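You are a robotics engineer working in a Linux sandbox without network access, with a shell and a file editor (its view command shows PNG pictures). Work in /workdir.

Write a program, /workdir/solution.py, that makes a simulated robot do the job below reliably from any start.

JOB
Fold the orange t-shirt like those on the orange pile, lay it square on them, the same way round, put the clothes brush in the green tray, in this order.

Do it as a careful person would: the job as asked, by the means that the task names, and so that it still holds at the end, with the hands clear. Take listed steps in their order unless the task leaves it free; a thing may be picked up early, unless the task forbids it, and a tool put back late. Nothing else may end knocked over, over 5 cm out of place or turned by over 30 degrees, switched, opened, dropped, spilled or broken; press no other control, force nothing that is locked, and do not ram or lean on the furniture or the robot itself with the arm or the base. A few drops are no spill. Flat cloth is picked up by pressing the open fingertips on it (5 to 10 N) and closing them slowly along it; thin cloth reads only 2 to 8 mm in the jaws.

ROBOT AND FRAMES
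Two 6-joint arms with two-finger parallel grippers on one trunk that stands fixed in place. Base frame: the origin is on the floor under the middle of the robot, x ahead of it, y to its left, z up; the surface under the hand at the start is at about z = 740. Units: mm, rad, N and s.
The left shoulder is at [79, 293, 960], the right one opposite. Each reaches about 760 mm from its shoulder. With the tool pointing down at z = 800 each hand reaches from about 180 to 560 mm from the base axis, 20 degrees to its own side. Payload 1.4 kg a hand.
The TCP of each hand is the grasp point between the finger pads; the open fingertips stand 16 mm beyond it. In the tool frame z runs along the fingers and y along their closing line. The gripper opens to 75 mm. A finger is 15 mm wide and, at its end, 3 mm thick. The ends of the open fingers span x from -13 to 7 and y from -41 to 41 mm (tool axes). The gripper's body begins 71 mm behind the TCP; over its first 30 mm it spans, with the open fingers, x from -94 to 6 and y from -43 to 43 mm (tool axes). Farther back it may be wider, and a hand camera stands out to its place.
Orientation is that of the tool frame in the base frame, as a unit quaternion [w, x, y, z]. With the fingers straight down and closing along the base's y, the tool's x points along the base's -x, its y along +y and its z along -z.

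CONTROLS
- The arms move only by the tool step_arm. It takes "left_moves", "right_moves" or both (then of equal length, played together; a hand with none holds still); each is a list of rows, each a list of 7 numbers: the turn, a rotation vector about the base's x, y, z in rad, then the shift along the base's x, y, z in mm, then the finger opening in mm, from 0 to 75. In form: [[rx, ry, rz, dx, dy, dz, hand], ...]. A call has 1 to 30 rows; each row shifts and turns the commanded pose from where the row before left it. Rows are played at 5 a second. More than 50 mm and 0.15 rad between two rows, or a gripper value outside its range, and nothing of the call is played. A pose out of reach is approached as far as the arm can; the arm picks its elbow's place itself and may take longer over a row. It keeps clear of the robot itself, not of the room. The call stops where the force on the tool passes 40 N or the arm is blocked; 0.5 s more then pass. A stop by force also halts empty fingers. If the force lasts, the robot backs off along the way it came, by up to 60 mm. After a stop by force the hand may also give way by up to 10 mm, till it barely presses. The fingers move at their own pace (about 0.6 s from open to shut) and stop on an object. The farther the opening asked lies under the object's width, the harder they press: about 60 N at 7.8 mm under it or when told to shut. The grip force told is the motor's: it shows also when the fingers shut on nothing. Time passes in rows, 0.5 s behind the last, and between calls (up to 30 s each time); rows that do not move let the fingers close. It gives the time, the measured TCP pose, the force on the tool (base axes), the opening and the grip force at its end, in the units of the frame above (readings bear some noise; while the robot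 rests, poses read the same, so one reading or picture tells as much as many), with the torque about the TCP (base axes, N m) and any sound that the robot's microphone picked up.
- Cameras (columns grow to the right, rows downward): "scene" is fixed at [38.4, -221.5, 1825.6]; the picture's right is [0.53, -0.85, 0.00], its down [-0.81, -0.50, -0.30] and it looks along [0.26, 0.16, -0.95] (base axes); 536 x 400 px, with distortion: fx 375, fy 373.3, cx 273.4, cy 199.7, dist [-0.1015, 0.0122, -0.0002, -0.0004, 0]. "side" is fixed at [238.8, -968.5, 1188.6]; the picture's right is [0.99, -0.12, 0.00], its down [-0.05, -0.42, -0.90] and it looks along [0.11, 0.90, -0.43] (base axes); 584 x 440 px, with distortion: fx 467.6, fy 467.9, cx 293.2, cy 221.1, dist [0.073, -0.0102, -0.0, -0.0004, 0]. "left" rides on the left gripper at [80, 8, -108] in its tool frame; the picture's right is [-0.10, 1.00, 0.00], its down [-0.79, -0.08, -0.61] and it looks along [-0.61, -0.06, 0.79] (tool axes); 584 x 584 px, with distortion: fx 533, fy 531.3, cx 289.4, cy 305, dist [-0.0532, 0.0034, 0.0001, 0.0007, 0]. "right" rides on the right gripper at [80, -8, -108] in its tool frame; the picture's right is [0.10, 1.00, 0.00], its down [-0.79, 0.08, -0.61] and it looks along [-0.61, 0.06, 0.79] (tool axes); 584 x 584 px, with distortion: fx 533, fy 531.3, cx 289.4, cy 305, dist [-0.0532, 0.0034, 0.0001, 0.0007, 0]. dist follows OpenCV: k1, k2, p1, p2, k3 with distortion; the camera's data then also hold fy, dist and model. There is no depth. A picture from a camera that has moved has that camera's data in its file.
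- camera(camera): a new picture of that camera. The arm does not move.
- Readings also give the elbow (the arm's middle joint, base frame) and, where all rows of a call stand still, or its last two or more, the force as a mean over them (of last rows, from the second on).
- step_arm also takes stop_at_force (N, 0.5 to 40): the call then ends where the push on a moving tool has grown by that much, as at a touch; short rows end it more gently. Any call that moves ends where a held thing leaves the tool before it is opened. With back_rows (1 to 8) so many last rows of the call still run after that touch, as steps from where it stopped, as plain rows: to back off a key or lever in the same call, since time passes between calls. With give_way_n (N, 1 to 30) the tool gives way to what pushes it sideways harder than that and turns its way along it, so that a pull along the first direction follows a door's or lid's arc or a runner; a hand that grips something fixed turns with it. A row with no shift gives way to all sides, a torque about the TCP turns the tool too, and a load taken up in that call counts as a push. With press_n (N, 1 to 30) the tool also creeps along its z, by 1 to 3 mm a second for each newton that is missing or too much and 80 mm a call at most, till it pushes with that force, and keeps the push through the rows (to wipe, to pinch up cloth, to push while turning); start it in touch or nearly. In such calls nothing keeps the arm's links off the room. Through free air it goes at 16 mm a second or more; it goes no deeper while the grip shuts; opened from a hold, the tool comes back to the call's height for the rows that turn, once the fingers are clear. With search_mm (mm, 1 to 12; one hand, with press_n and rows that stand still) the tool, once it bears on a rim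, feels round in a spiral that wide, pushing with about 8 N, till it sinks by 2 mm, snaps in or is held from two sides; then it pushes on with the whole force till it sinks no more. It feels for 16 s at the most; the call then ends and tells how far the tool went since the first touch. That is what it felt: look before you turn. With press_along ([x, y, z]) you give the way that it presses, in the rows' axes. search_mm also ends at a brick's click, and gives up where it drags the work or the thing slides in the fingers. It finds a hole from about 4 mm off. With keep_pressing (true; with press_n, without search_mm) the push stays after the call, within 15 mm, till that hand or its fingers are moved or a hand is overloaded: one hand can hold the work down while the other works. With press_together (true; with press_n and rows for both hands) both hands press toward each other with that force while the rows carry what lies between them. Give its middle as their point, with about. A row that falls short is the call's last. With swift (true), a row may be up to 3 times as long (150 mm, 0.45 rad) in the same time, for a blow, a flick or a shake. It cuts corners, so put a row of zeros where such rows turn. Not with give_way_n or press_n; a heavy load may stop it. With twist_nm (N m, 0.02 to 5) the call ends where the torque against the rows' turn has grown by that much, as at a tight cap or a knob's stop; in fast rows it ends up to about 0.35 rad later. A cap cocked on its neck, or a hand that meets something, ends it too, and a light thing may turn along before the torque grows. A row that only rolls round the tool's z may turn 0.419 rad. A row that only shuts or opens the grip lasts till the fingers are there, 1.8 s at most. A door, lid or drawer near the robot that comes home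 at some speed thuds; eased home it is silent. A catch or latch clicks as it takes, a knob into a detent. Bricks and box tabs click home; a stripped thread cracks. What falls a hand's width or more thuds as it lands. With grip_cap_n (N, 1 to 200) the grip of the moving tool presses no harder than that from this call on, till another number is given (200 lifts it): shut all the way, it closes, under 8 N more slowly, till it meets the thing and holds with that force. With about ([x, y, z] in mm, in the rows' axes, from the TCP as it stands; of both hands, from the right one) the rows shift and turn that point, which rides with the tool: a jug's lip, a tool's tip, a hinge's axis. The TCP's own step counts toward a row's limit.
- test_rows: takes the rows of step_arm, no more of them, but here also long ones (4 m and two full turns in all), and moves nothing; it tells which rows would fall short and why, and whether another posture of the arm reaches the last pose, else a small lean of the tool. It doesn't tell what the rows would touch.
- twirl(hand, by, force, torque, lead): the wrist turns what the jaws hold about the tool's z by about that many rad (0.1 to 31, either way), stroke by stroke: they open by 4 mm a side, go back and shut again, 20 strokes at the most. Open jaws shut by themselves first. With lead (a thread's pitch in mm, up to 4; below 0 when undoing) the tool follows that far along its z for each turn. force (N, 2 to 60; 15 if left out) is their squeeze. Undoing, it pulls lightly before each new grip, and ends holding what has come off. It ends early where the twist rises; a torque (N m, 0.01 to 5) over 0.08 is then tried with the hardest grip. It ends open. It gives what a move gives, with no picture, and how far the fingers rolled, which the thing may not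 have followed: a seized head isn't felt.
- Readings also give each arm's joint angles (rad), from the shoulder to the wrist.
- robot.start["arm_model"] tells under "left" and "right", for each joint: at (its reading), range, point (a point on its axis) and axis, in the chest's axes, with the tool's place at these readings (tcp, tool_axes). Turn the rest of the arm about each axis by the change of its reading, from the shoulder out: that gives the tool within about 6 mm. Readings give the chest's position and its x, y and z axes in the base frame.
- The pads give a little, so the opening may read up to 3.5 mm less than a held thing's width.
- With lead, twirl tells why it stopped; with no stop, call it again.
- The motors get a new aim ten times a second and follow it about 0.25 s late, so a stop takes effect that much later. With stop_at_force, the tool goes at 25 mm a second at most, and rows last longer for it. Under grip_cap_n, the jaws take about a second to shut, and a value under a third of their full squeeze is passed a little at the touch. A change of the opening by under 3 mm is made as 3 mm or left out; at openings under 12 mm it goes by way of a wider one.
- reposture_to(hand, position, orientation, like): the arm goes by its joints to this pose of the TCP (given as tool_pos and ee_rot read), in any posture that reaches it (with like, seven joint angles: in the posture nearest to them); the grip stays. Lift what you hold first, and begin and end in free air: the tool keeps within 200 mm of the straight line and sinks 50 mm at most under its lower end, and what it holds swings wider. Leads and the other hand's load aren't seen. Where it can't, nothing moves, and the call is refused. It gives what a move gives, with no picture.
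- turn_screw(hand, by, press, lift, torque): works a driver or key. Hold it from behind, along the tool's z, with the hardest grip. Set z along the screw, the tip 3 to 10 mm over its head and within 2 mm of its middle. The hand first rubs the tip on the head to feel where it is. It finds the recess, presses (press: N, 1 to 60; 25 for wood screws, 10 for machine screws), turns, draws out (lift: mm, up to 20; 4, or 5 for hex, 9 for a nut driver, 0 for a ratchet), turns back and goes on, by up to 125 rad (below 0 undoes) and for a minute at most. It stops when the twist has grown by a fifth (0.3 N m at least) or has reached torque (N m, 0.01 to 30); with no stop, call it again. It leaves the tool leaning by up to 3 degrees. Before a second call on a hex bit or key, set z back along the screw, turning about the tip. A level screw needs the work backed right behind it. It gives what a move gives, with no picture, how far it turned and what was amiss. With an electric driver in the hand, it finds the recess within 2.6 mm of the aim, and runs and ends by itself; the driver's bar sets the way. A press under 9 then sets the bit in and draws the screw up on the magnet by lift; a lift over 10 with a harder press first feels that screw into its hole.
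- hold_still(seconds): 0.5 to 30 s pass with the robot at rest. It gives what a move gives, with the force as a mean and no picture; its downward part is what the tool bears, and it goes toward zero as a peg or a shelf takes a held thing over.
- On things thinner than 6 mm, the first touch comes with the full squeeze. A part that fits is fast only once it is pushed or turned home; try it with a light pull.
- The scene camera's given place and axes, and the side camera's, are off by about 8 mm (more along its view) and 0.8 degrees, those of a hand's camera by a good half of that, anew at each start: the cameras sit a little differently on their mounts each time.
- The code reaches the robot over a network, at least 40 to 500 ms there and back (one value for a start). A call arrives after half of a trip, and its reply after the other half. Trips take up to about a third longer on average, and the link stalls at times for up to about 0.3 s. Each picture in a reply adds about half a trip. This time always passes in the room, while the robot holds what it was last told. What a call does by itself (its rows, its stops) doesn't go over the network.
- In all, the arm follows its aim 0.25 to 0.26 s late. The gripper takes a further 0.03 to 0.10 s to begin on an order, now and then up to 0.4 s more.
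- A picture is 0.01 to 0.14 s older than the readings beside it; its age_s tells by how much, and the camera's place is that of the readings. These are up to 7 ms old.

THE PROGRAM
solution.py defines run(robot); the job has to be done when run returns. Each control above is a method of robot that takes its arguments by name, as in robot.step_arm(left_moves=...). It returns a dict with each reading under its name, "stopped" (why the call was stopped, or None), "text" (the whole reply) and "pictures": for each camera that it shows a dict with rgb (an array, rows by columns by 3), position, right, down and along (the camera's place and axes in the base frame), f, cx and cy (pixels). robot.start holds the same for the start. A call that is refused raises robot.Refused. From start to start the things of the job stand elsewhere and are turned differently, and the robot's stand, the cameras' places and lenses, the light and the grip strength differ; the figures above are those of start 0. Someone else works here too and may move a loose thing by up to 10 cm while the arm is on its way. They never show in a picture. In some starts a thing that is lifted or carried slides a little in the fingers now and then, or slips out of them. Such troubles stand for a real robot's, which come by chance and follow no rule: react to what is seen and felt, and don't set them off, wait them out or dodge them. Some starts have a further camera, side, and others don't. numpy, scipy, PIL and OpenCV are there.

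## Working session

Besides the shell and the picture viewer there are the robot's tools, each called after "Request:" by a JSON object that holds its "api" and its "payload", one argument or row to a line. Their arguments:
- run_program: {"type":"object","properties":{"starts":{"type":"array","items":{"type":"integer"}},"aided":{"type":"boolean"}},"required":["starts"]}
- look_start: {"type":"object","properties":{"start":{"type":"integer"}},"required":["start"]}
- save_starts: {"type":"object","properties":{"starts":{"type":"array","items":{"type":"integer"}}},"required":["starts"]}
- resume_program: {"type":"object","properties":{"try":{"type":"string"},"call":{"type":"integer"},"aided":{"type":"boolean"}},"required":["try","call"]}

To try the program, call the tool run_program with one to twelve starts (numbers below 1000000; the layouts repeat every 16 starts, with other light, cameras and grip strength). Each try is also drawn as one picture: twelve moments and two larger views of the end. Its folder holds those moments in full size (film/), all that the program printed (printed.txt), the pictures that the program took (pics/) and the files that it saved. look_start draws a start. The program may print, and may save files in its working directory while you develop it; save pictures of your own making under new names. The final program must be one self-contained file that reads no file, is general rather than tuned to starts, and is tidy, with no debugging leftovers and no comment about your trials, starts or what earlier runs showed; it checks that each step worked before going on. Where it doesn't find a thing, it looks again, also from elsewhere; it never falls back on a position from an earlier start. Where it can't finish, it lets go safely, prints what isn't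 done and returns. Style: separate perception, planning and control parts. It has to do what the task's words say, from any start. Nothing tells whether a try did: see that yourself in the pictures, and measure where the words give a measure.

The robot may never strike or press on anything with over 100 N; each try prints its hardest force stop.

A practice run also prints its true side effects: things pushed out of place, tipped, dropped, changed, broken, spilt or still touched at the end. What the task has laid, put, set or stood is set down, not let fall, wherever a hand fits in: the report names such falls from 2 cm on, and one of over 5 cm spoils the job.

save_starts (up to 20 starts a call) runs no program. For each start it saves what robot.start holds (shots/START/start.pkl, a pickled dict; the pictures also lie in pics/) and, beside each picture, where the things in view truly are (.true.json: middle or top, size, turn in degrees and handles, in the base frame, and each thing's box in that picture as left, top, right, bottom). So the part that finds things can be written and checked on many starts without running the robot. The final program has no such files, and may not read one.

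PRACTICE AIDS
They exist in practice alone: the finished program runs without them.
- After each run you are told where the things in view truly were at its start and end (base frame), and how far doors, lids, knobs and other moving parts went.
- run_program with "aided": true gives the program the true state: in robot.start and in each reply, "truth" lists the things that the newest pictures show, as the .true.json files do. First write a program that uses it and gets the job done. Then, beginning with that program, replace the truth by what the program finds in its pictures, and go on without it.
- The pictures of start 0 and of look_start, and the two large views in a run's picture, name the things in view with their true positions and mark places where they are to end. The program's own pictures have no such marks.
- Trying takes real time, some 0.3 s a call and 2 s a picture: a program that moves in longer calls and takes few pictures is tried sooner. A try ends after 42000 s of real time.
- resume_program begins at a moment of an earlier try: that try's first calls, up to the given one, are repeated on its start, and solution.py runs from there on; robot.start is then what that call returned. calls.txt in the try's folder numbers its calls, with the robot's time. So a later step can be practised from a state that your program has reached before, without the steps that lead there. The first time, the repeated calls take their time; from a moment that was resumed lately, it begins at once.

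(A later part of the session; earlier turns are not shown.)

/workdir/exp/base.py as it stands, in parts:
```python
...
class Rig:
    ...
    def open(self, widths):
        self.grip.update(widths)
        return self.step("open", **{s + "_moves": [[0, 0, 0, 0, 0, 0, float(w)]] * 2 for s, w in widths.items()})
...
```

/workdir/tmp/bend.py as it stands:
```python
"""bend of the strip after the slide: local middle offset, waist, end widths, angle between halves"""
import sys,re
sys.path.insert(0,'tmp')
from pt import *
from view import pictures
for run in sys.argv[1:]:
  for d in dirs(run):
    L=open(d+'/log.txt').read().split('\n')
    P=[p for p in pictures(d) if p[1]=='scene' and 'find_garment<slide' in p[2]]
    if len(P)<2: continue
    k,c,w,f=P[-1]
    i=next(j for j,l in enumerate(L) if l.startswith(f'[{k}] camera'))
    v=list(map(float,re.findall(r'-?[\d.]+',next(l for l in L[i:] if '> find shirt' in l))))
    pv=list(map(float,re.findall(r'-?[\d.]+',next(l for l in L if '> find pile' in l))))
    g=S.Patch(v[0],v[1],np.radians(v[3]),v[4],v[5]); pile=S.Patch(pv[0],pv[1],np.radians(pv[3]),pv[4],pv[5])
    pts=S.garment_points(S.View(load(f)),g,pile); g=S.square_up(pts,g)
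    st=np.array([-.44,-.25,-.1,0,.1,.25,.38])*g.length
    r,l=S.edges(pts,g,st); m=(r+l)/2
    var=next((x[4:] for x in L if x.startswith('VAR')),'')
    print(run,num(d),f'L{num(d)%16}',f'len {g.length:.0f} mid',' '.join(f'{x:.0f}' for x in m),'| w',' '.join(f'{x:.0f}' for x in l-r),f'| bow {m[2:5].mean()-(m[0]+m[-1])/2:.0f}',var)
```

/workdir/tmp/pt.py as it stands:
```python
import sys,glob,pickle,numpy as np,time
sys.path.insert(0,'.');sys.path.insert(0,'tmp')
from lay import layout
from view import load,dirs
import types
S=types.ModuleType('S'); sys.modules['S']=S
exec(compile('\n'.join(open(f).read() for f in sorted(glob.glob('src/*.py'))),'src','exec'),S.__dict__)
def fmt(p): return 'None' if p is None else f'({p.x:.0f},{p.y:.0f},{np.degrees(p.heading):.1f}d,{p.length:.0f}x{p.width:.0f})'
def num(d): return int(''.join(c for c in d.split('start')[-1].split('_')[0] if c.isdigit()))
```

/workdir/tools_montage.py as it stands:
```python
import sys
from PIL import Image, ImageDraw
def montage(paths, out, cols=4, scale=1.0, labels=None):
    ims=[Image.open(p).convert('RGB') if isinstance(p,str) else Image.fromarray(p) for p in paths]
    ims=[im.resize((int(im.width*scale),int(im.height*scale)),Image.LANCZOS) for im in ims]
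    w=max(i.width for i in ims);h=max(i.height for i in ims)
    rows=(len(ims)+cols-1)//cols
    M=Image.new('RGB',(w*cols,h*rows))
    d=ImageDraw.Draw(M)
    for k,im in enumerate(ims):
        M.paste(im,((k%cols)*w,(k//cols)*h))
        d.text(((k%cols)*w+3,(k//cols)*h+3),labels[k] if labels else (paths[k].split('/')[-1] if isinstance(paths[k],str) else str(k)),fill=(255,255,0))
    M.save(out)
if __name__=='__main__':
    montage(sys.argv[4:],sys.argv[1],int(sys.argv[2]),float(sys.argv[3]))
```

```bash
cd /workdir && cat src/3_control.py src/4_job.py
```

```text
# ---------------------------------------------------------------------------- control

MOST_ROWS = 30
PRESS_DOWN = {"press_along": [0, 0, -1]}
TILT_PER_DRIFT = rad(0.25)      # in a pinch the lower fingertip sticks and draws the hand its way
MOST_TILT = rad(6)


class Rig:
    """Moves the hands through stages and keeps the latest readings."""

    def __init__(self, robot):
        self.robot = robot
        self.reading = robot.start
        chest = np.array(robot.start["chest position"], float)
        self.arms = {side: Arm(robot.start["arm_model"][side], chest) for side in SIDES}
        self.opening = dict.fromkeys(SIDES, OPEN)
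        self.bias = dict.fromkeys(SIDES, np.zeros(3))       # corrects a hand's readings
        self.mount = dict.fromkeys(SIDES, np.zeros(3))      # corrects its camera's place, in tool axes
        self.tilt = dict.fromkeys(SIDES, 0.0)               # the roll at which its fingertips are truly level

    def correct(self, side, bias):
        self.arms[side].base += bias - self.bias[side]
        self.bias[side] = bias

    def pose(self, side):
        w, x, y, z = self.reading[f"{side}_ee_rot"]
        axes = Rotation.from_quat([x, y, z, w]).as_matrix()
        tip = np.array(self.reading[f"{side}_tool_pos"]) + FINGERTIP * axes[:, 2] + self.bias[side]
        return pose_of(tip, axes, self.arms[side].bearing(tip))

    def stage(self, sides=SIDES):
        return {side: self.pose(side) for side in sides}

    def levelled(self, stage):
        stage = {side: replace(pose, roll=pose.roll + self.tilt[side]) for side, pose in stage.items()}
        return fitted(self.arms, stage, LEVEL_JAWS)

    def span(self):
        return np.linalg.norm(self.pose("left").tip - self.pose("right").tip) / 2

    def width(self, side):
        return self.reading[f"{side}_width"]

    def off(self, stage):
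        return max(np.linalg.norm(self.pose(side).tip - pose.tip) for side, pose in stage.items())

    def picture(self, camera):
        return self.robot.camera(camera=camera)["pictures"][camera]

    def hand_view(self, side, find_mount=False):
        picture, pose = self.picture(side), self.pose(side)
        mount = mount_error(picture, pose.tcp - self.bias[side], pose.axes) if find_mount else None
        if mount is not None:
            self.mount[side] = mount
        return View(picture, self.bias[side] + pose.axes @ self.mount[side])

    def play(self, rows, **options):
        moves = {f"{side}_moves": np.array(rows[side], float).tolist() for side in rows}
        self.reading = self.robot.step_arm(**moves, **options)
        return self.reading["stopped"]

    def grip(self, openings, rows=2, **options):
        self.opening.update(openings)
        return self.play({side: [[0] * 6 + [opening]] * rows for side, opening in openings.items()}, **options)

    def follow(self, stages, speed=40.0, pause=0, **options):
        """Move through the stages, going on from where a call fell short; gives the reason of a stop."""
        sides = list(stages[0])
        steps = in_steps([self.stage(sides), *stages], speed) + stages[-1:] * pause
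        setbacks = 0
        while len(steps) > 1:
            part, steps = steps[:MOST_ROWS + 1], steps[min(MOST_ROWS, len(steps) - 1):]
            rows = {side: [[*a[side].turn_to(b[side]), *(b[side].tcp - a[side].tcp), self.opening[side]]
                           for a, b in zip(part, part[1:])] for side in sides}
            if self.play(rows, **options):
                return self.reading["stopped"]
            if self.off(part[-1]) > 40:
                setbacks += 1
                if setbacks > 4:
                    raise Trouble("an arm cannot go where it is needed")
                reached = min(range(len(part)), key=lambda i: self.off(part[i]))
                steps = in_steps([self.stage(sides), *part[reached + 1 + setbacks:-1], *steps], speed)
        return None

    def move(self, stages, speed=40.0, pause=0, **options):
        stopped = self.follow(stages, speed, pause, **options)
        if stopped:
            raise Trouble(stopped)

    def travel(self, goal, openings=None, speed=42.0):
        self.opening.update(openings or {})
        self.move(plan_route(self.arms, self.stage(goal), goal), speed)

    def rise(self, sides, height=70.0):
        here = self.stage(sides)
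        self.move([fitted(self.arms, shifted(here, UP * height * share)) for share in (0.35, 1.0)], 25.0)

    def lower(self, sides):
        """Go down till the hands meet something or nearly reach the table."""
        goal = {side: pose.shifted(UP * (TABLE + 12 - pose.tip[2])) for side, pose in self.stage(sides).items()}
        self.follow([fitted(self.arms, goal)], 8.0, stop_at_force=18)

    def press(self, sides, force):
        """Sink till the hands rest on something with that force."""
        for rows in (7, 3, 3, 5, 5):
            before = self.stage(sides)
            self.grip({side: self.opening[side] for side in sides}, rows, press_n=force, **PRESS_DOWN)
            if all(before[side].tip[2] - self.pose(side).tip[2] < 1.5 for side in sides):
                return

    def unload(self, sides):
        """Go straight up a little, so that arms bent by pressing spring back."""
        self.follow([shifted(self.stage(sides), UP * 26)], 13.0)

    def slide(self, stages, force):
        """Press the fingertips on cloth and draw it through the stages."""
        stages = [self.levelled(stage) for stage in stages]
        self.move([shifted(stages[0], UP * 6)])
        self.press(SIDES, force)
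        sunk = {side: UP * (self.pose(side).tip[2] - stages[0][side].tip[2]) for side in SIDES}
        stages = [{side: pose.shifted(sunk[side]) for side, pose in stage.items()} for stage in stages[1:]]
        self.move(stages, 12.0, 2, press_n=force, **PRESS_DOWN)
        self.rise(SIDES)

    def smooth_out(self, sides, opening):
        """Undo a pinch: open the fingers along the cloth and leave it."""
        self.grip(dict.fromkeys(sides, opening), 6, press_n=6, **PRESS_DOWN)
        self.unload(sides)

    def pinch(self, stage, force, creep=0.0):
        """Press the open fingertips on cloth and close them along it; pressing pushes them ahead by creep."""
        self.move([shifted(stage, UP * 5)])
        opening = max(self.opening[side] for side in stage)
        widths, start = [opening, *np.arange(opening, 0, -5), 0, 0, 0], self.stage(stage)
        self.opening.update({side: 0.0 for side in stage})
        for _ in range(4):
            rows = {}
            for side, pose in start.items():
                back = (pose.tip - self.pose(side).tip) * [1, 1, 0] - creep * direction(pose.yaw)
                rows[side] = [[0, 0, 0, *(back / 3 * (0 < i <= 3)), width] for i, width in enumerate(widths)]
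            if not self.play(rows, press_n=force, **PRESS_DOWN):
                break
            widths = [width for width in widths if width < max(map(self.width, stage))] + [0]
        for side, pose in start.items():
            drift = (self.pose(side).tip - pose.tip) @ direction(pose.yaw + math.pi / 2)
            self.tilt[side] = np.clip(self.tilt[side] + TILT_PER_DRIFT * drift, -MOST_TILT, MOST_TILT)
# ---------------------------------------------------------------------------- the job

@dataclass(frozen=True)
class Pinch:
    opening: float
    force: float
    thickness: float    # the least that the fingers hold if they have all layers
    creep: float = 0.0  # how far that force pushes leaning fingertips ahead


SHIRT_PINCH = Pinch(50.0, 10.0, 2.6)
STRIP_PINCH = Pinch(OPEN, 15.0, 5.5, 3.0)
SHUT = 0.7              # fingers that close farther than this are empty
WAD = 16.0              # fingers that stay wider than this have jammed
LAY_PLAY = 15.0         # how far the collar or the lower half may lie off
MOST_LAYS = 3           # every new one loosens the flaps a little
MOST_AIM = np.array([20.0, 50.0, 30.0])


class Job:
    def __init__(self, robot):
        self.rig = Rig(robot)
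        self.arms = self.rig.arms
        self.scene = robot.start["pictures"]["scene"]
        self.middle_shift = np.zeros(3)     # corrections of the scene camera's place,
        self.pile_shift = np.zeros(3)       # as found at the shirt and at the pile
        self.flat = self.pile = None

    # ---- looking

    def views(self, patches, shift):
        """Views of some patches: by the scene camera with the arms out of its way, then by the hands."""
        for park in plan_parks(self.arms, np.array(self.scene["position"]), patches):
            if self.rig.off(park) > 20:
                self.rig.travel(park)
            self.scene = self.rig.picture("scene")
            yield View(self.scene, shift)
        for outward in (-45, -15, 15):
            self.rig.travel({side: rest_pose(self.arms, side, outward).shifted(UP * 100) for side in SIDES})
            for side in SIDES:
                yield self.rig.hand_view(side)

    def find(self, name, finder, patches, shift):
        for view in self.views(patches, shift):
            found = finder(view)
            if found is not None:
                return found
        raise Trouble(f"the {name} is not to be seen")

    def disturbed(self, colour, *patches):
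        """Whether something of a colour near some patches has left its place since the last look."""
        before, now = View(self.scene), View(self.rig.picture("scene"))
        return any(has_moved(before, now, around(patch, 130), colour) for patch in patches)

    def touch_print(self, side, garment, yaw, shift):
        """Rest the open fingers on a garment's print; gives that spot and the scene camera's correction there."""
        pose = self.arms[side].fit(Pose(find_print(View(self.scene, shift), garment), yaw, rad(5)), (0.3, 0.5, 3.0))
        self.rig.travel({side: pose.shifted(UP * 14)}, {side: OPEN})
        self.rig.press([side], 5)
        close, spot = self.rig.hand_view(side, find_mount=True), self.rig.pose(side).tip
        self.rig.rise([side])
        error = scene_error(View(self.scene, shift), close, spot, CLOTH if spot[2] < TABLE + 20 else spot[2] - 3)
        return spot, shift if error is None else shift + error

    def find_garment(self, guess, align=square_up):
        def finder(view):
            points = garment_points(view, guess, self.pile)
            return None if points is None else align(points, guess)

        return self.find("shirt", finder, [around(guess, 40), self.pile], self.middle_shift)

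    def find_pile(self, garment):
        def finder(view):
            pile = find_pile(view, self.pile)
            whole = pile and pile.length > 0.43 * self.flat.length and pile.width > 0.5 * self.flat.width
            return pile if whole else None

        return self.find("pile", finder, [around(garment, 40), around(self.pile, 20)], self.pile_shift)

    def survey(self):
        """Find the shirt and the pile; a touch tells the pile's height and the scene camera's error."""
        found = [FIRST_LOOK]
        for _ in range(2):
            found = self.find("shirt with its pile", find_garments, found, self.middle_shift)
        self.flat, self.pile = found[0], replace(found[1], z=TABLE + 40)
        pile = self.find_pile(self.flat)
        spot, self.pile_shift = self.touch_print("right", pile, pile.heading, self.pile_shift)
        self.middle_shift = self.pile_shift
        self.flat = self.flat.shifted(self.middle_shift)
        self.pile = replace(pile, z=spot[2] - 3).shifted(self.pile_shift)

    def match_hands(self, shirt):
        """Let both hands touch the shirt's print, and bring their readings and the scene camera together."""
        shifts = {}
        for side, wish in fold_pinches(shirt, SIDE_FOLDS[0].line, shirt.width).items():
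            _, shifts[side] = self.touch_print(side, shirt, wish.yaw, self.middle_shift)
            self.rig.travel({side: rest_pose(self.arms, side)})
        shift = sum(shifts.values()) / 2
        for side in SIDES:
            self.rig.correct(side, shift - shifts[side])
        self.pile_shift = self.pile_shift + self.rig.bias["right"]
        shirt, self.middle_shift = shirt.shifted(shift - self.middle_shift), shift
        return shirt

    # ---- the shirt

    def approach(self, garment, stage_for, openings, align=square_up):
        """Bring the hands over a garment, anew if it or the pile is moved meanwhile; gives where it lies."""
        for attempt in range(3):
            if attempt:
                self.pile = self.find_pile(garment)
                garment = self.find_garment(garment, align)
            self.rig.travel(shifted(stage_for(garment), UP * 30), openings)
            if not self.disturbed(Plan.orange, garment, self.pile):
                break
        return garment

    def slide(self, garment, goal, holds_on, openings, align=square_up):
        """Slide a garment over the table till it lies near enough at goal."""
        for _ in range(3):
            garment = self.approach(garment, lambda it: plan_slide(self.arms, it, goal, holds_on(it))[0], openings)
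            self.rig.slide(plan_slide(self.arms, garment, goal, holds_on(garment)), 4)
            garment = self.find_garment(goal, align)
            turn, shift = wrap(garment.heading - goal.heading), garment.centre - goal.centre
            if abs(turn) < rad(12) and np.linalg.norm(shift) < 45:
                return garment
        raise Trouble("the shirt does not slide into place")

    def take(self, garment, stage_for, pinch, align=square_up):
        """Pinch all layers of a garment with both hands and lift them a little; gives where it lay and the pinches."""
        openings = dict.fromkeys(SIDES, pinch.opening)
        garment = self.approach(garment, lambda it: self.rig.levelled(stage_for(it)), openings, align)
        stage, pinches, empty = stage_for(garment), {}, SIDES
        for attempt, share in enumerate((1.0, 1.0, 0.8, 0.55)):
            poses = {side: pose for side, pose in self.rig.levelled(stage).items() if side in empty}
            self.rig.pinch(poses, pinch.force + attempt, pinch.creep)
            for side, pose in poses.items():
                pinches[side] = pose.shifted(UP * (self.rig.pose(side).tip[2] - pose.tip[2]))
            empty = [side for side in empty if not share * pinch.thickness <= self.rig.width(side) < WAD]
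            wider = min(OPEN, pinch.opening + 7.0 * (attempt + 1))
            if empty:
                self.rig.smooth_out(empty, wider)
            else:
                self.rig.unload(SIDES)
                empty = [side for side in SIDES if self.rig.width(side) < SHUT]
                if not empty:
                    return garment, pinches
                self.rig.grip(dict.fromkeys(empty, wider), 4)
            for side in empty:
                stage[side] = stage[side].shifted(-0.04 * garment.local(stage[side].tip)[0] * garment.along)
        raise Trouble("the fingers get no hold of the shirt")

    def haul(self, stages, speed, pause=0):
        """Move the cloth that both hands hold, going on once after a stop if they still hold it."""
        for _ in range(2):
            stopped = self.rig.follow(stages, speed, pause)
            if min(map(self.rig.width, SIDES)) < SHUT:
                raise Trouble("the shirt has slipped out of the fingers")
            if not stopped:
                return
            stages = stages[np.argmin([self.rig.off(stage) for stage in stages]):]

    def fold_under(self, shirt, fold, align):
        """Fold one side of the shirt under; gives where the flat shirt would lie, and what is left of it."""
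        line, sign = partial(fold_pinches, line=fold.line, width=self.flat.width), np.sign(fold.line["left"])
        shirt, pinches = self.take(shirt, line, SHIRT_PINCH, align)
        lift, lay = plan_side_fold(self.arms, pinches, sign * shirt.across, fold)
        self.haul(lift, 30.0, 2)
        self.haul(lay, 16.0)
        self.rig.grip(dict.fromkeys(SIDES, 30.0))
        self.rig.rise(SIDES)
        shirt = shirt.moved(across=sign * fold.overrun)
        folded = self.find_garment(shirt)
        if folded.width > fold.most_left * self.flat.width or folded.length < 0.8 * self.flat.length:
            raise Trouble("a side of the shirt is not folded under")
        return shirt, folded

    def fold_sides(self, shirt):
        """Fold the near and the far side under; gives the strip."""
        shirt, _ = self.fold_under(shirt, SIDE_FOLDS[0], square_up)
        return self.fold_under(self.find_garment(shirt, align_to_side), SIDE_FOLDS[1], align_to_side)[1]

    def lay_on_pile(self, strip):
        """Lift the strip by its middle line and lay it on the pile, anew till the collars lie on each other."""
        self.pile = self.find_pile(strip)
        strip, _ = self.take(strip, strip_pinches, STRIP_PINCH, align_to_waist)
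        bare, aim, lay = View(self.scene, self.pile_shift), first_aim(self.arms, self.pile), None
        self.haul(plan_hang(self.arms, strip, self.pile), 25.0)
        span = min(self.rig.span(), TAUT_SPAN)
        for _ in range(MOST_LAYS):
            back = lay and [shifted(stage, UP * 25) for stage in reversed(lay)]
            carry, lay, leave = plan_lay(self.arms, strip, self.pile, span, aim)
            self.haul(back + carry[-1:] if back else carry, 23.0, 3)
            self.haul(lay, 14.0)
            errors = lay_errors(bare, View(self.rig.picture("scene"), self.pile_shift), self.pile)
            if abs(errors).max() <= LAY_PLAY:
                break
            aim = np.clip(aim - errors, -MOST_AIM, MOST_AIM)
        self.rig.grip(dict.fromkeys(SIDES, 30.0))
        self.rig.move(leave, 20.0)
        if self.find("pile", partial(overhang, pile=self.pile), [self.pile], self.pile_shift) > 70:
            raise Trouble("the shirt does not lie square on the pile")

    def stack_shirt(self):
        self.survey()
        goal = crosswise_place(self.arms, self.flat)
        shirt = self.slide(self.flat, goal, shirt_holds, dict.fromkeys(SIDES, 0.0))
        strip = self.fold_sides(self.match_hands(shirt))
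        goal = lengthwise_place(self.arms, strip, self.pile, self.flat.corners()[:, 0].min())
        self.lay_on_pile(self.slide(strip, goal, strip_holds, {"left": OPEN, "right": 0.0}, align_to_waist))

    # ---- the brush

    def table(self, level):
        """The region round the shirt's first place in which the other things lie."""
        return replace(WORKSPACE, y=self.flat.y - 50, width=1360.0, z=level)

    def find_brush(self, expected):
        """The brush's back; it lies higher if the brush has fallen on the pile."""
        def finder(view):
            brush = find_brush(view, self.table(TABLE + BRUSH_HEIGHT))
            if brush is not None and self.pile.holds(brush.centre):
                return find_brush(view, around(brush, 130, z=self.pile.z + PACKET + BRUSH_HEIGHT))
            return brush

        return self.find("brush", finder, [expected], self.middle_shift)

    def find_tray(self, *patches):
        tray = self.find("tray", partial(find_tray, region=self.table(TRAY_RIM)), patches, self.pile_shift)
        return replace(tray, z=TRAY_FLOOR)

    def take_brush(self, side, brush, place):
        """Take the brush across its middle; gives the pose that sets it down at place, or None."""
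        def transfer():
            return plan_transfer(self.arms[side], replace(brush, z=brush.z - BRUSH_HEIGHT), place)

        for _ in range(3):
            pick, _ = transfer()
            self.rig.travel({side: pick.shifted(UP * 65 - 55 * direction(pick.yaw))}, {side: OPEN})
            brush, before = find_brush(self.rig.hand_view(side), around(brush, 130)), brush
            if brush is None:
                return None
            along, across = brush.local(before.centre)
            if abs(along) < 38 and abs(across) < 18:
                brush = brush.moved(along=0.7 * along)      # the slanting hand camera tells distance poorly
                break
        pick, drop = transfer()
        self.rig.move([{side: pick.shifted(UP * 35)}])
        if not self.rig.follow([{side: pick}], 8.0, stop_at_force=18):
            self.rig.grip({side: 0.0}, 4, grip_cap_n=35)
        if 20 < self.rig.width(side) < 55:
            return drop
        self.rig.grip({side: OPEN})
        self.rig.rise([side])
        return None

    def carry_brush(self, side, brush, place, in_tray):
        """Take the brush, carry it to place and set it down, unless it slips out on the way."""
        drop = self.take_brush(side, brush, place)
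        if drop is None:
            return
        held = self.rig.width(side)
        for attempt in range(3):
            if attempt:
                place, before = self.find_tray(around(place, 100)), place
                drop = self.arms[side].fit(moved_with(drop, before, place), LEVEL_JAWS)
            self.rig.follow(plan_route(self.arms, self.rig.stage([side]), {side: drop.shifted(UP * 40)}), 30.0)
            if not (in_tray and self.rig.width(side) > held / 2 and self.disturbed(Plan.greenish, place)):
                break
        if self.rig.width(side) > held / 2:
            if in_tray:
                drop = drop.shifted(place.across * tray_offset(self.rig.hand_view(side), place))
            self.rig.follow([{side: drop.shifted(UP * height)} for height in (35, 5)], 8.0, stop_at_force=18)
            self.rig.press([side], 3)
            self.rig.grip({side: held + 14})
        self.rig.rise([side])

    def stow_brush(self):
        """The left hand brings the brush into the right hand's reach, and that puts it in the tray."""
        near_edge = self.flat.corners()[:, 0].min()
        relay = Patch(max(near_edge + 70, 330), max(0.0, self.pile.y + 220), 0.0, 120.0, 40.0, TABLE)
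        expected = Patch(self.flat.x - 100, self.flat.y + 330, 0.0, 300.0, 250.0)
        for _ in range(10):
            brush = self.find_brush(expected)
            if brush.y > relay.y + 60:
                self.carry_brush("left", brush, relay, in_tray=False)
                expected = relay
                continue
            tray = self.find_tray(expected, self.pile.moved(across=-170))
            if tray.holds(brush.corners(), 6).all():
                return
            self.carry_brush("right", brush, tray, in_tray=True)
            expected = tray
        raise Trouble("the brush does not get into the tray")

    def let_go(self):
        """Set down what the hands hold, open them and draw them back."""
        holding = [side for side in SIDES if self.rig.opening[side] == 0 and self.rig.width(side) > SHUT]
        with contextlib.suppress(Trouble, self.rig.robot.Refused):
            if holding:
                self.rig.lower(holding)
        with contextlib.suppress(Trouble, self.rig.robot.Refused):
            self.rig.grip(dict.fromkeys(SIDES, OPEN))
            self.rig.travel({side: rest_pose(self.arms, side) for side in SIDES})


def run(robot):
    job = Job(robot)
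    steps = {"folding the shirt onto the pile": job.stack_shirt, "putting the brush in the tray": job.stow_brush}
    try:
        for name in list(steps):
            steps[name]()
            del steps[name]
    except (Trouble, robot.Refused) as trouble:
        print(f"Not done: {'; '.join(steps)} ({trouble}).")
        job.let_go()
```

```bash
cd /workdir && cat exp/v10.py exp/dbg.py; ls runs/031_start179 runs/031_start179/pics | head -80
```

```text
def vary(sid, spy):
    k = int(abs(spy.start["pictures"]["scene"]["position"][0]) * 10) % 3
    spy.say("VAR", ["roll", "press", "rollpress"][k])
    def lay_on_pile(self, strip):
        self.pile = self.find_pile(strip)
        strip, _ = self.take(strip, strip_pinches, STRIP_PINCH, align_to_waist)
        bare, aim, lay = View(self.scene, self.pile_shift), first_aim(self.arms, self.pile), None
        self.haul(plan_hang(self.arms, strip, self.pile), 25.0)
        span = min(self.rig.span(), TAUT_SPAN)
        for _ in range(MOST_LAYS):
            back = lay and [shifted(stage, UP * 25) for stage in reversed(lay)]
            carry, lay, leave = plan_lay(self.arms, strip, self.pile, span, aim)
            self.haul(back + carry[-1:] if back else carry, 23.0, 3)
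            self.haul(lay, 14.0)
            errors = lay_errors(bare, View(self.rig.picture("scene"), self.pile_shift), self.pile)
            if abs(errors).max() <= LAY_PLAY:
                break
            aim = np.clip(aim - errors, -MOST_AIM, MOST_AIM)
        rig, pile = self.rig, self.pile
        def look(name):
            spy.say("   #", name); spy.camera("scene")
            if "side" in spy.start["pictures"]: spy.camera("side")
        end = lay[-1]
        if k != 1:
            rolled = [fitted(self.arms, {s: Pose(p.tip - pile.along * 5 * sh - UP * 6 * sh, p.yaw, p.lean, p.roll + SIGN[s] * rad(30) * sh) for s, p in end.items()}, STEADY_LEAN) for sh in (0.5, 1.0)]
            rig.follow(rolled, 10.0)
            leave = [fitted(self.arms, {s: replace(p.shifted(-pile.along * b + UP * u + SIGN[s] * pile.across * o), roll=p.roll * r) for s, p in rolled[-1].items()}, STEADY_LEAN) for b, u, o, r in ((22, 16, 8, 1), (30, 80, 20, 0.5))]
        if k != 0:
            rig.press(SIDES, 3)
        look("held")
        rig.grip(dict.fromkeys(SIDES, 24.0))
        rig.move(leave, 20.0)
        look("left")
        def hands(along, span, up):
            return fitted(self.arms, middle_hold(pile.moved(along=along, z=pile.z + up), span, rad(30)), STEADY_LEAN)
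        rig.grip(dict.fromkeys(SIDES, 16.0))
        rig.move([hands(-pile.length / 2 + 12, 56, 75), hands(-pile.length / 2 + 12, 56, 45)], 20.0)
        rig.press(SIDES, 4)
        rig.rise(SIDES, 60)
        look("patted")
        rig.move([hands(-pile.length / 2 + 45, 56, 75), hands(-pile.length / 2 + 45, 56, 30)], 20.0)
        rig.move([hands(-pile.length / 2 + 10, 58, 24), hands(-pile.length / 2 - 12, 60, 24)], 8.0)
        rig.rise(SIDES, 60)
        look("stroked")
        if self.find("pile", partial(overhang, pile=self.pile), [self.pile], self.pile_shift) > 70:
            raise Trouble("the shirt does not lie square on the pile")
    def inspect(self, strip):
        lay_on_pile(self, strip)
        p = self.pile
        self.rig.travel({"left": rest_pose(self.arms, "left"), "right": self.arms["right"].fit(Pose(p.at(-85, -8, 215), p.heading, rad(-15)))}, {"right": OPEN})
        spy.camera("right")
    Job.lay_on_pile = inspect
import os, time, pickle
_run = run
class Spy:
    """Logs calls; hides the truth from the program."""
    def __init__(self, robot):
        self.robot, self.Refused = robot, robot.Refused
        self.start = dict(robot.start)
        self.truth = {t["name"] + ("" if "size" not in t or t.get("centre", [0, 0, 999])[2] > 760 or "folded" not in t["name"] else " low"): t for t in self.start.get("truth", [])}
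        self.log = open("log.txt", "a"); self.n = 0; self.cpu = time.process_time()
    def say(self, *a):
        self.log.write(" ".join(map(str, a)) + "\n"); self.log.flush()
    def where(self):
        import sys
        f = sys._getframe(2); out = []
        while f and f.f_code.co_name != "run":
            out.append(f.f_code.co_name); f = f.f_back
        return "<".join(n for n in out if n not in ("play", "follow", "move", "picture", "views", "find", "wrapped"))[:44]
    def step_arm(self, **kw):
        cpu = time.process_time() - self.cpu
        r = self.robot.step_arm(**kw); self.n += 1
        self.cpu = time.process_time()
        out = f"[{self.n}] {self.where()} t={r['clock']} cpu={cpu:.1f}" + (f" STOP={r['stopped'][:90]}" if r["stopped"] else "")
        for s in SIDES:
            if s + "_moves" in kw:
                w, x, y, z = r[s + "_ee_rot"]; R = Rotation.from_quat([x, y, z, w]).as_matrix()
                e = np.degrees(Rotation.from_matrix(R @ FINGERS_DOWN).as_euler("ZXY"))
                out += f" | {s[0]}{len(kw[s + '_moves'])} {np.round(np.array(r[s + '_tool_pos']) + 16 * R[:, 2]).astype(int)} {np.round([e[0], -e[2], e[1]]).astype(int)} F={np.round(r[s + '_wrist_force']).astype(int)} w={r[s + '_width']}"
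        notes = [l for l in r["text"].split("\n") if l.strip() and not l.startswith(("clock", "left_", "right_", "chest", "left joints", "right joints", "stopped in", "truth"))]
        self.say(out + ("\n      NOTE " + " / ".join(notes)[:300] if notes else ""))
        return r
    def camera(self, camera):
        r = self.robot.camera(camera=camera); self.n += 1
        self.say(f"[{self.n}] camera {camera} {self.where()}")
        for t in r.get("truth", []):
            if t["name"] == "orange shop t-shirt" and camera == "scene":
                self.say({k: v for k, v in t.items() if k != "box"})
            if t["name"] == "clothes brush":
                self.say("   brush", t["centre"], t["yaw"], t["tilt"])
        return r

def _fmt(p):
    if isinstance(p, Patch): return f"({p.x:.0f},{p.y:.0f},{p.z:.0f} {math.degrees(p.heading):.1f}d {p.length:.0f}x{p.width:.0f})"
    if isinstance(p, (tuple, list)): return " ".join(map(_fmt, p))
    if isinstance(p, np.ndarray): return str(np.round(p, 1))
    return str(p) if p is None or isinstance(p, (bool, float)) else ""

def _watch(spy, name):
    f = getattr(Job, name)
    def wrapped(self, *a, **k):
        out = f(self, *a, **k)
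        spy.say("   >", name, a[0] if a and isinstance(a[0], str) else "", _fmt(out))
        return out
    setattr(Job, name, wrapped)

def run(robot):
    spy = Spy(robot)
    sid = IDS.get(tuple(int(round(x * 10)) for x in robot.start["pictures"]["scene"]["position"]), -1) if "pictures" in robot.start and "scene" in robot.start["pictures"] else -1
    for name in ("find", "touch_print", "disturbed"):
        _watch(spy, name)
    global collar_offset
    offset_of = collar_offset
    def collar_offset(*a):
        out = offset_of(*a); spy.say("   > collar", _fmt(out)); return out
    global lay_errors
    errors_of = lay_errors
    def lay_errors(*a):
        out = errors_of(*a); spy.say("   > errors", _fmt(out)); return out
    global tray_offset
    tray_of = tray_offset
    def tray_offset(*a):
        out = tray_of(*a); spy.say("   > tray offset", out); return out
    lay = Job.lay_on_pile
    def inspect(self, strip):
        move = self.rig.move; hung = []
        def hang(stages, speed=40.0, *a, **k):
            if speed == 14.0 and not hung:
                hung.append(1)
                spy.camera("scene")
                if "side" in robot.start["pictures"]: spy.camera("side")
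            move(stages, speed, *a, **k)
        self.rig.move = hang
        lay(self, strip)
        self.rig.move = move
        p = self.pile
        self.rig.travel({"left": rest_pose(self.arms, "left"), "right": self.arms["right"].fit(Pose(p.at(-85, -8, 215), p.heading, rad(-15)))}, {"right": OPEN})
        spy.camera("right")
    Job.lay_on_pile = inspect
    if "vary" in globals():
        vary(sid, spy)
    try:
        (globals().get("main") or _run)(spy)
    except Exception:
        import traceback
        print(traceback.format_exc()[-900:])
    if any(k == "side" for k in robot.start.get("pictures", {})):
        spy.camera("side")
runs/031_start179:
calls.txt
film
film.png
log.txt
pics
printed.txt
solution.py

runs/031_start179/pics:
000_left.json
000_left.png
000_right.json
000_right.png
000_scene.json
000_scene.png
000_side.json
000_side.png
002_scene.json
002_scene.png
003_scene.json
003_scene.png
004_scene.json
004_scene.png
011_right.json
011_right.png
016_scene.json
016_scene.png
026_scene.json
026_scene.png
031_left.json
031_left.png
039_right.json
039_right.png
045_scene.json
045_scene.png
057_scene.json
057_scene.png
058_scene.json
058_scene.png
061_scene.json
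061_scene.png
073_scene.json
073_scene.png
075_scene.json
075_scene.png
083_scene.json
083_scene.png
084_scene.json
084_scene.png
086_scene.json
086_scene.png
113_side.json
113_side.png
```

```bash
cd /workdir && cat > tmp/tz.py <<'EOF'
import sys, glob, re, ast
for d in sorted(glob.glob(f'runs/{sys.argv[1]}_start*')):
    L = open(d+'/log.txt').read().split('\n')
    var = [l for l in L if l.startswith('VAR')]
    out = []
    for i,l in enumerate(L):
        if l.startswith('   #'):
            for m in L[i+1:i+4]:
                if m.startswith('{'):
                    t = ast.literal_eval(m)
                    out.append(f"{l[5:]}: z{t.get('top_z')} c{[round(x) for x in t['centre'][:2]]} o{t.get('lies_open')}")
                    break
    print(d[-8:], var[0][4:] if var else '', ' | '.join(out))
EOF
python3 tmp/tz.py 031; tail -42 runs/031_start179/log.txt | cut -c1-260
```

```text
start115 rollpress held: z818.0 c[479, -158] o0.26 | left: z820.0 c[468, -165] o0.27 | patted: z818.0 c[468, -165] o0.27 | stroked: z815.0 c[460, -164] o0.26
start126 roll held: z817.0 c[327, -219] o0.25 | left: z812.0 c[295, -203] o0.27 | patted: z810.0 c[295, -204] o0.27 | stroked: z810.0 c[264, -209] o0.27
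start132 rollpress held: z821.0 c[472, -355] o0.26 | left: z817.0 c[439, -340] o0.28 | patted: z817.0 c[440, -341] o0.28 | stroked: z820.0 c[407, -338] o0.27
start133 roll held: z820.0 c[364, -322] o0.25 | left: z818.0 c[364, -322] o0.27 | patted: z817.0 c[364, -323] o0.27 | stroked: z817.0 c[363, -323] o0.27
start134 rollpress held: z815.0 c[473, -254] o0.26 | left: z819.0 c[471, -255] o0.27 | patted: z817.0 c[471, -255] o0.27 | stroked: z816.0 c[470, -254] o0.27
start135 rollpress held: z814.0 c[363, -184] o0.27 | left: z814.0 c[362, -185] o0.29 | patted: z814.0 c[362, -185] o0.29 | stroked: z816.0 c[360, -187] o0.29
start137 roll held: z819.0 c[441, -217] o0.25 | left: z816.0 c[441, -217] o0.27 | patted: z816.0 c[440, -217] o0.27 | stroked: z816.0 c[438, -216] o0.26
start149 press held: z816.0 c[382, -320] o0.25 | left: z815.0 c[381, -319] o0.28 | patted: z817.0 c[381, -320] o0.29 | stroked: z812.0 c[377, -319] o0.29
start163 roll held: z830.0 c[484, -169] o0.27 | left: z823.0 c[484, -169] o0.27 | patted: z814.0 c[484, -169] o0.28 | stroked: z814.0 c[482, -169] o0.28
start167 rollpress held: z814.0 c[364, -177] o0.27 | left: z815.0 c[362, -180] o0.29 | patted: z815.0 c[362, -180] o0.29 | stroked: z812.0 c[361, -181] o0.29
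start179 rollpress 
start195 press held: z823.0 c[483, -167] o0.24 | left: z829.0 c[483, -166] o0.25 | patted: z827.0 c[482, -167] o0.25 | stroked: z820.0 c[469, -164] o0.25
[60] grip<press<slide<slide<stack_shirt t=152.3 cpu=0.0 | l7 [525 333 743] [-97  10  -4] F=[-4  0  6] w=75.0 | r7 [489 115 757] [ 3 29  5] F=[-2 -2  6] w=0.0
[61] grip<press<slide<slide<stack_shirt t=153.6 cpu=0.0 | l3 [525 333 743] [-97  10  -4] F=[-5  0  6] w=75.0 | r3 [489 115 757] [ 3 29  5] F=[-3 -3  6] w=0.0
[62] slide<slide<stack_shirt t=159.9 cpu=0.0 | l28 [361 197 740] [-21  11  -3] F=[4 3 7] w=74.8 | r28 [579 111 758] [ 78  44 -13] F=[1 2 6] w=0.0
[63] rise<slide<slide<stack_shirt t=161.1 cpu=0.0 | l3 [357 196 807] [-21  10  -4] F=[ 0  1 -2] w=75.0 | r3 [576 104 814] [ 78  42 -12] F=[ 5  2 -1] w=0.0
[64] travel<find_garment<slide<stack_shirt t=166.0 cpu=0.0 | l21 [229 414 960] [36  5  0] F=[-3 -2 -1] w=75.0 | r21 [ 262 -338  963] [-10   5   0] F=[-2  0 -1] w=0.0
[65] camera scene find_garment<slide<stack_shirt
{'name': 'orange shop t-shirt', 'centre': [510.0, 128.0, 750.0], 'corners': [[350.0, 273.0, 752.0], [300.0, 136.0, 752.0], [656.0, 16.0, 748.0], [696.0, 134.0, 747.0]], 'top_z': 774.0, 'own_corners': [[334.0, 214.0, 742.0], [321.0, 192.0, 741.0], [619.0, 141.0
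   brush [480.0, 567.0, 755.0] -38.0 0
   > find shirt (499,148,742 -21.9d 377x142)
[66] camera scene find_pile<lay_on_pile<inspect<stack_shirt
{'name': 'orange shop t-shirt', 'centre': [510.0, 128.0, 750.0], 'corners': [[350.0, 273.0, 752.0], [300.0, 136.0, 752.0], [656.0, 16.0, 748.0], [696.0, 134.0, 747.0]], 'top_z': 774.0, 'own_corners': [[334.0, 214.0, 742.0], [321.0, 192.0, 741.0], [619.0, 141.0
   brush [480.0, 567.0, 755.0] -38.0 0
   > find pile (495,-166,773 5.3d 179x164)
[67] travel<approach<take<lay_on_pile<inspect<sta t=172.9 cpu=0.2 | l28 [517 199 782] [-112   34   -3] F=[-1  0  2] w=75.0 | r28 [471 103 778] [68 34 -1] F=[0 0 2] w=75.0
[68] camera scene disturbed<approach<take<lay_on_pile<inspect<
{'name': 'orange shop t-shirt', 'centre': [510.0, 128.0, 750.0], 'corners': [[350.0, 273.0, 752.0], [300.0, 136.0, 752.0], [656.0, 16.0, 748.0], [696.0, 134.0, 747.0]], 'top_z': 774.0, 'own_corners': [[334.0, 214.0, 742.0], [321.0, 192.0, 741.0], [619.0, 141.0
   brush [480.0, 567.0, 755.0] -38.0 0
   > disturbed  False
[69] pinch<take<lay_on_pile<inspect<stack_shirt t=174.0 cpu=0.1 | l1 [519 198 751] [-112   34   -3] F=[-4  0  1] w=75.0 | r1 [469 105 756] [69 35  0] F=[2 1 7] w=75.0
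[70] pinch<take<lay_on_pile<inspect<stack_shirt t=179.8 cpu=0.0 | l19 [513 194 745] [-111   37   -4] F=[ 2  2 17] w=4.4 | r19 [480 116 753] [69 39 -1] F=[-1  0 17] w=4.6
[71] grip<smooth_out<take<lay_on_pile<inspect<sta t=182.1 cpu=0.0 | l6 [532 187 748] [-111   38    1] F=[ 6 -1  9] w=74.5 | r6 [491 115 758] [69 40 -3] F=[ 4  1 10] w=74.8
[72] unload<smooth_out<take<lay_on_pile<inspect<s t=183.4 cpu=0.0 | l2 [521 199 761] [-112   35   -3] F=[-3  1 -1] w=75.0 | r2 [470  99 761] [69 34  0] F=[ 0  0 -2] w=75.0
[73] pinch<take<lay_on_pile<inspect<stack_shirt t=184.3 cpu=0.0 | l1 [519 198 757] [-112   34   -4] F=[1 0 0] w=75.0 | r1 [470 104 757] [69 34 -2] F=[-3 -2  4] w=75.0
[74] pinch<take<lay_on_pile<inspect<stack_shirt t=189.3 cpu=0.0 STOP=stopped in row 10 (left hand): the held thing left the tool; the commanded pose is now the | l19 [518 192 747] [-111   37   -3] F=[3 0 2] w=33.6 | r19 [471 119 757] [69 38  0] F=[-1 -1  2] w=
[75] pinch<take<lay_on_pile<inspect<stack_shirt t=191.3 cpu=0.0 STOP=stopped in row 5 (left hand): the held thing left the tool; the commanded pose is now the  | l10 [518 191 748] [-110   40   -3] F=[3 0 4] w=12.4 | r10 [478 123 758] [71 44 -1] F=[-5 -4  3] w=
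[76] pinch<take<lay_on_pile<inspect<stack_shirt t=193.4 cpu=0.0 | l7 [520 192 745] [-109   43   -2] F=[-3  0 16] w=5.3 | r7 [481 120 753] [72 50 -2] F=[-6 -4 18] w=4.4
[77] grip<smooth_out<take<lay_on_pile<inspect<sta t=195.7 cpu=0.0 | l6 [528 191 749] [-110   42    0] F=[ 0  0 10] w=74.8 | r6 [500 115 760] [69 51 -6] F=[ 4 -2  9] w=74.5
[78] unload<smooth_out<take<lay_on_pile<inspect<s t=196.7 cpu=0.0 | l2 [520 203 761] [-111   39   -3] F=[ 6  0 -2] w=75.0 | r2 [476 101 760] [70 45 -2] F=[2 1 0] w=75.0
[79] pinch<take<lay_on_pile<inspect<stack_shirt t=197.8 cpu=0.0 | l2 [519 198 753] [-112   34   -3] F=[ 6  0 -2] w=75.0 | r2 [470 102 756] [68 34 -3] F=[-4 -5  7] w=74.8
[80] pinch<take<lay_on_pile<inspect<stack_shirt t=207.3 cpu=0.0 | l19 [517 194 744] [-111   36   -3] F=[ 1  2 19] w=5.3 | r19 [452 106 750] [69 34  2] F=[-4 -3 20] w=0.0
[81] grip<smooth_out<take<lay_on_pile<inspect<sta t=209.5 cpu=0.0 | r6 [481 100 757] [67 35 -5] F=[ 4 -5  9] w=74.5
[82] unload<smooth_out<take<lay_on_pile<inspect<s t=210.6 cpu=0.0 | r2 [463  94 766] [68 32 -2] F=[ 0 -1 -3] w=75.0
[83] pinch<take<lay_on_pile<inspect<stack_shirt t=211.6 cpu=0.0 | r1 [470 103 756] [68 34  2] F=[3 3 1] w=75.0
[84] pinch<take<lay_on_pile<inspect<stack_shirt t=216.2 cpu=0.0 STOP=stopped in row 11 (right hand): the held thing left the tool; the commanded pose is now th | r19 [471 107 753] [68 36  3] F=[-5 -5  4] w=30.4
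[85] pinch<take<lay_on_pile<inspect<stack_shirt t=223.6 cpu=0.0 | r10 [474 106 750] [68 38  3] F=[-2 -4 19] w=3.0
[86] grip<smooth_out<take<lay_on_pile<inspect<sta t=225.9 cpu=0.0 | r6 [457 107 755] [69 36  6] F=[-7 -1  8] w=74.5
[87] unload<smooth_out<take<lay_on_pile<inspect<s t=226.9 cpu=0.0 | r2 [467 100 770] [68 36  4] F=[ 1  1 -1] w=75.0
[88] lower<let_go t=227.9 cpu=0.0 | l1 [517 192 749] [-111   37   -3] F=[ 9  0 -1] w=4.8
[89] grip<let_go t=229.4 cpu=0.0 | l2 [516 193 749] [-111   37   -3] F=[0 0 2] w=75.0 | r2 [467 100 771] [68 36  3] F=[ 0  1 -2] w=75.0
[90] travel<let_go t=235.3 cpu=0.0 | l26 [263 336 958] [10  5  0] F=[ 0  0 -1] w=75.0 | r26 [ 263 -336  962] [-10   5  -1] F=[ 0  1 -2] w=75.0
[91] camera side 
   brush [480.0, 567.0, 755.0] -38.0 0
```

```bash
cd /workdir; cat tmp/ss.py; python3 tmp/bend.py 031; python3 tmp/ss.py 031:115,163,179,195
```

```text
"""strips before and after the slide"""
import sys; sys.path.insert(0,'.')
from tools_montage import montage
from view import *
ims=[];lab=[]
for a in sys.argv[1:]:
    run,_,only=a.partition(':')
    for d in dirs(run):
        n=d.split('start')[-1]
        if only and n not in only.split(','): continue
        P=[p for p in pictures(d) if p[1]=='scene']
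        b=[p for p in P if 'find_garment<fold_under' in p[2]]
        c=[p for p in P if p[2].startswith('find_pile<lay_on')] or [p for p in P if 'find_garment<slide' in p[2]][1:]
        if not b or not c: continue
        sys.path.insert(0,'tmp')
        from lay import layout
        x,y,_=layout(int(n)%16)['orange shop t-shirt']['centre']
        for p in (b[-1],c[0]):
            ims.append(top(p[3],(x+230,x-270),(y+250,y-300),1.9)); lab.append(f'{run} {n} L{int(n)%16}')
montage(ims,'tmp/a.png',6,1,lab)
031 115 L3 len 388 mid -6 -1 4 5 4 -4 -8 | w 190 168 158 152 146 150 158 | bow 11 rollpress
031 126 L14 len 380 mid -0 -0 1 2 2 0 -3 | w 162 150 144 138 138 148 154 | bow 3 roll
031 132 L4 len 386 mid 1 0 -3 -4 0 0 0 | w 182 162 148 138 138 150 158 | bow -2 rollpress
031 133 L5 len 386 mid -2 1 1 1 0 0 -2 | w 160 150 148 148 150 158 162 | bow 3 roll
031 134 L6 len 388 mid -2 0 0 1 1 -1 -3 | w 168 156 148 142 138 142 146 | bow 3 rollpress
031 135 L7 len 378 mid -2 -1 0 1 0 0 0 | w 162 152 146 144 142 142 150 | bow 1 rollpress
031 137 L9 len 382 mid -0 -0 -1 1 1 -0 -0 | w 166 158 152 148 144 142 146 | bow 0 roll
031 149 L5 len 382 mid 1 1 -1 -2 -2 0 3 | w 146 142 144 146 146 154 160 | bow -3 press
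031 163 L3 len 386 mid -3 -0 2 3 4 -3 -7 | w 162 156 152 146 144 148 156 | bow 7 roll
031 167 L7 len 386 mid -2 0 1 1 0 -1 -1 | w 144 144 142 142 140 146 154 | bow 2 rollpress
031 179 L3 len 376 mid -5 -0 1 1 2 -2 -8 | w 148 142 140 140 134 140 148 | bow 7 rollpress
031 195 L3 len 386 mid -2 -1 2 4 3 -2 -4 | w 166 152 144 140 138 144 148 | bow 6 press
```

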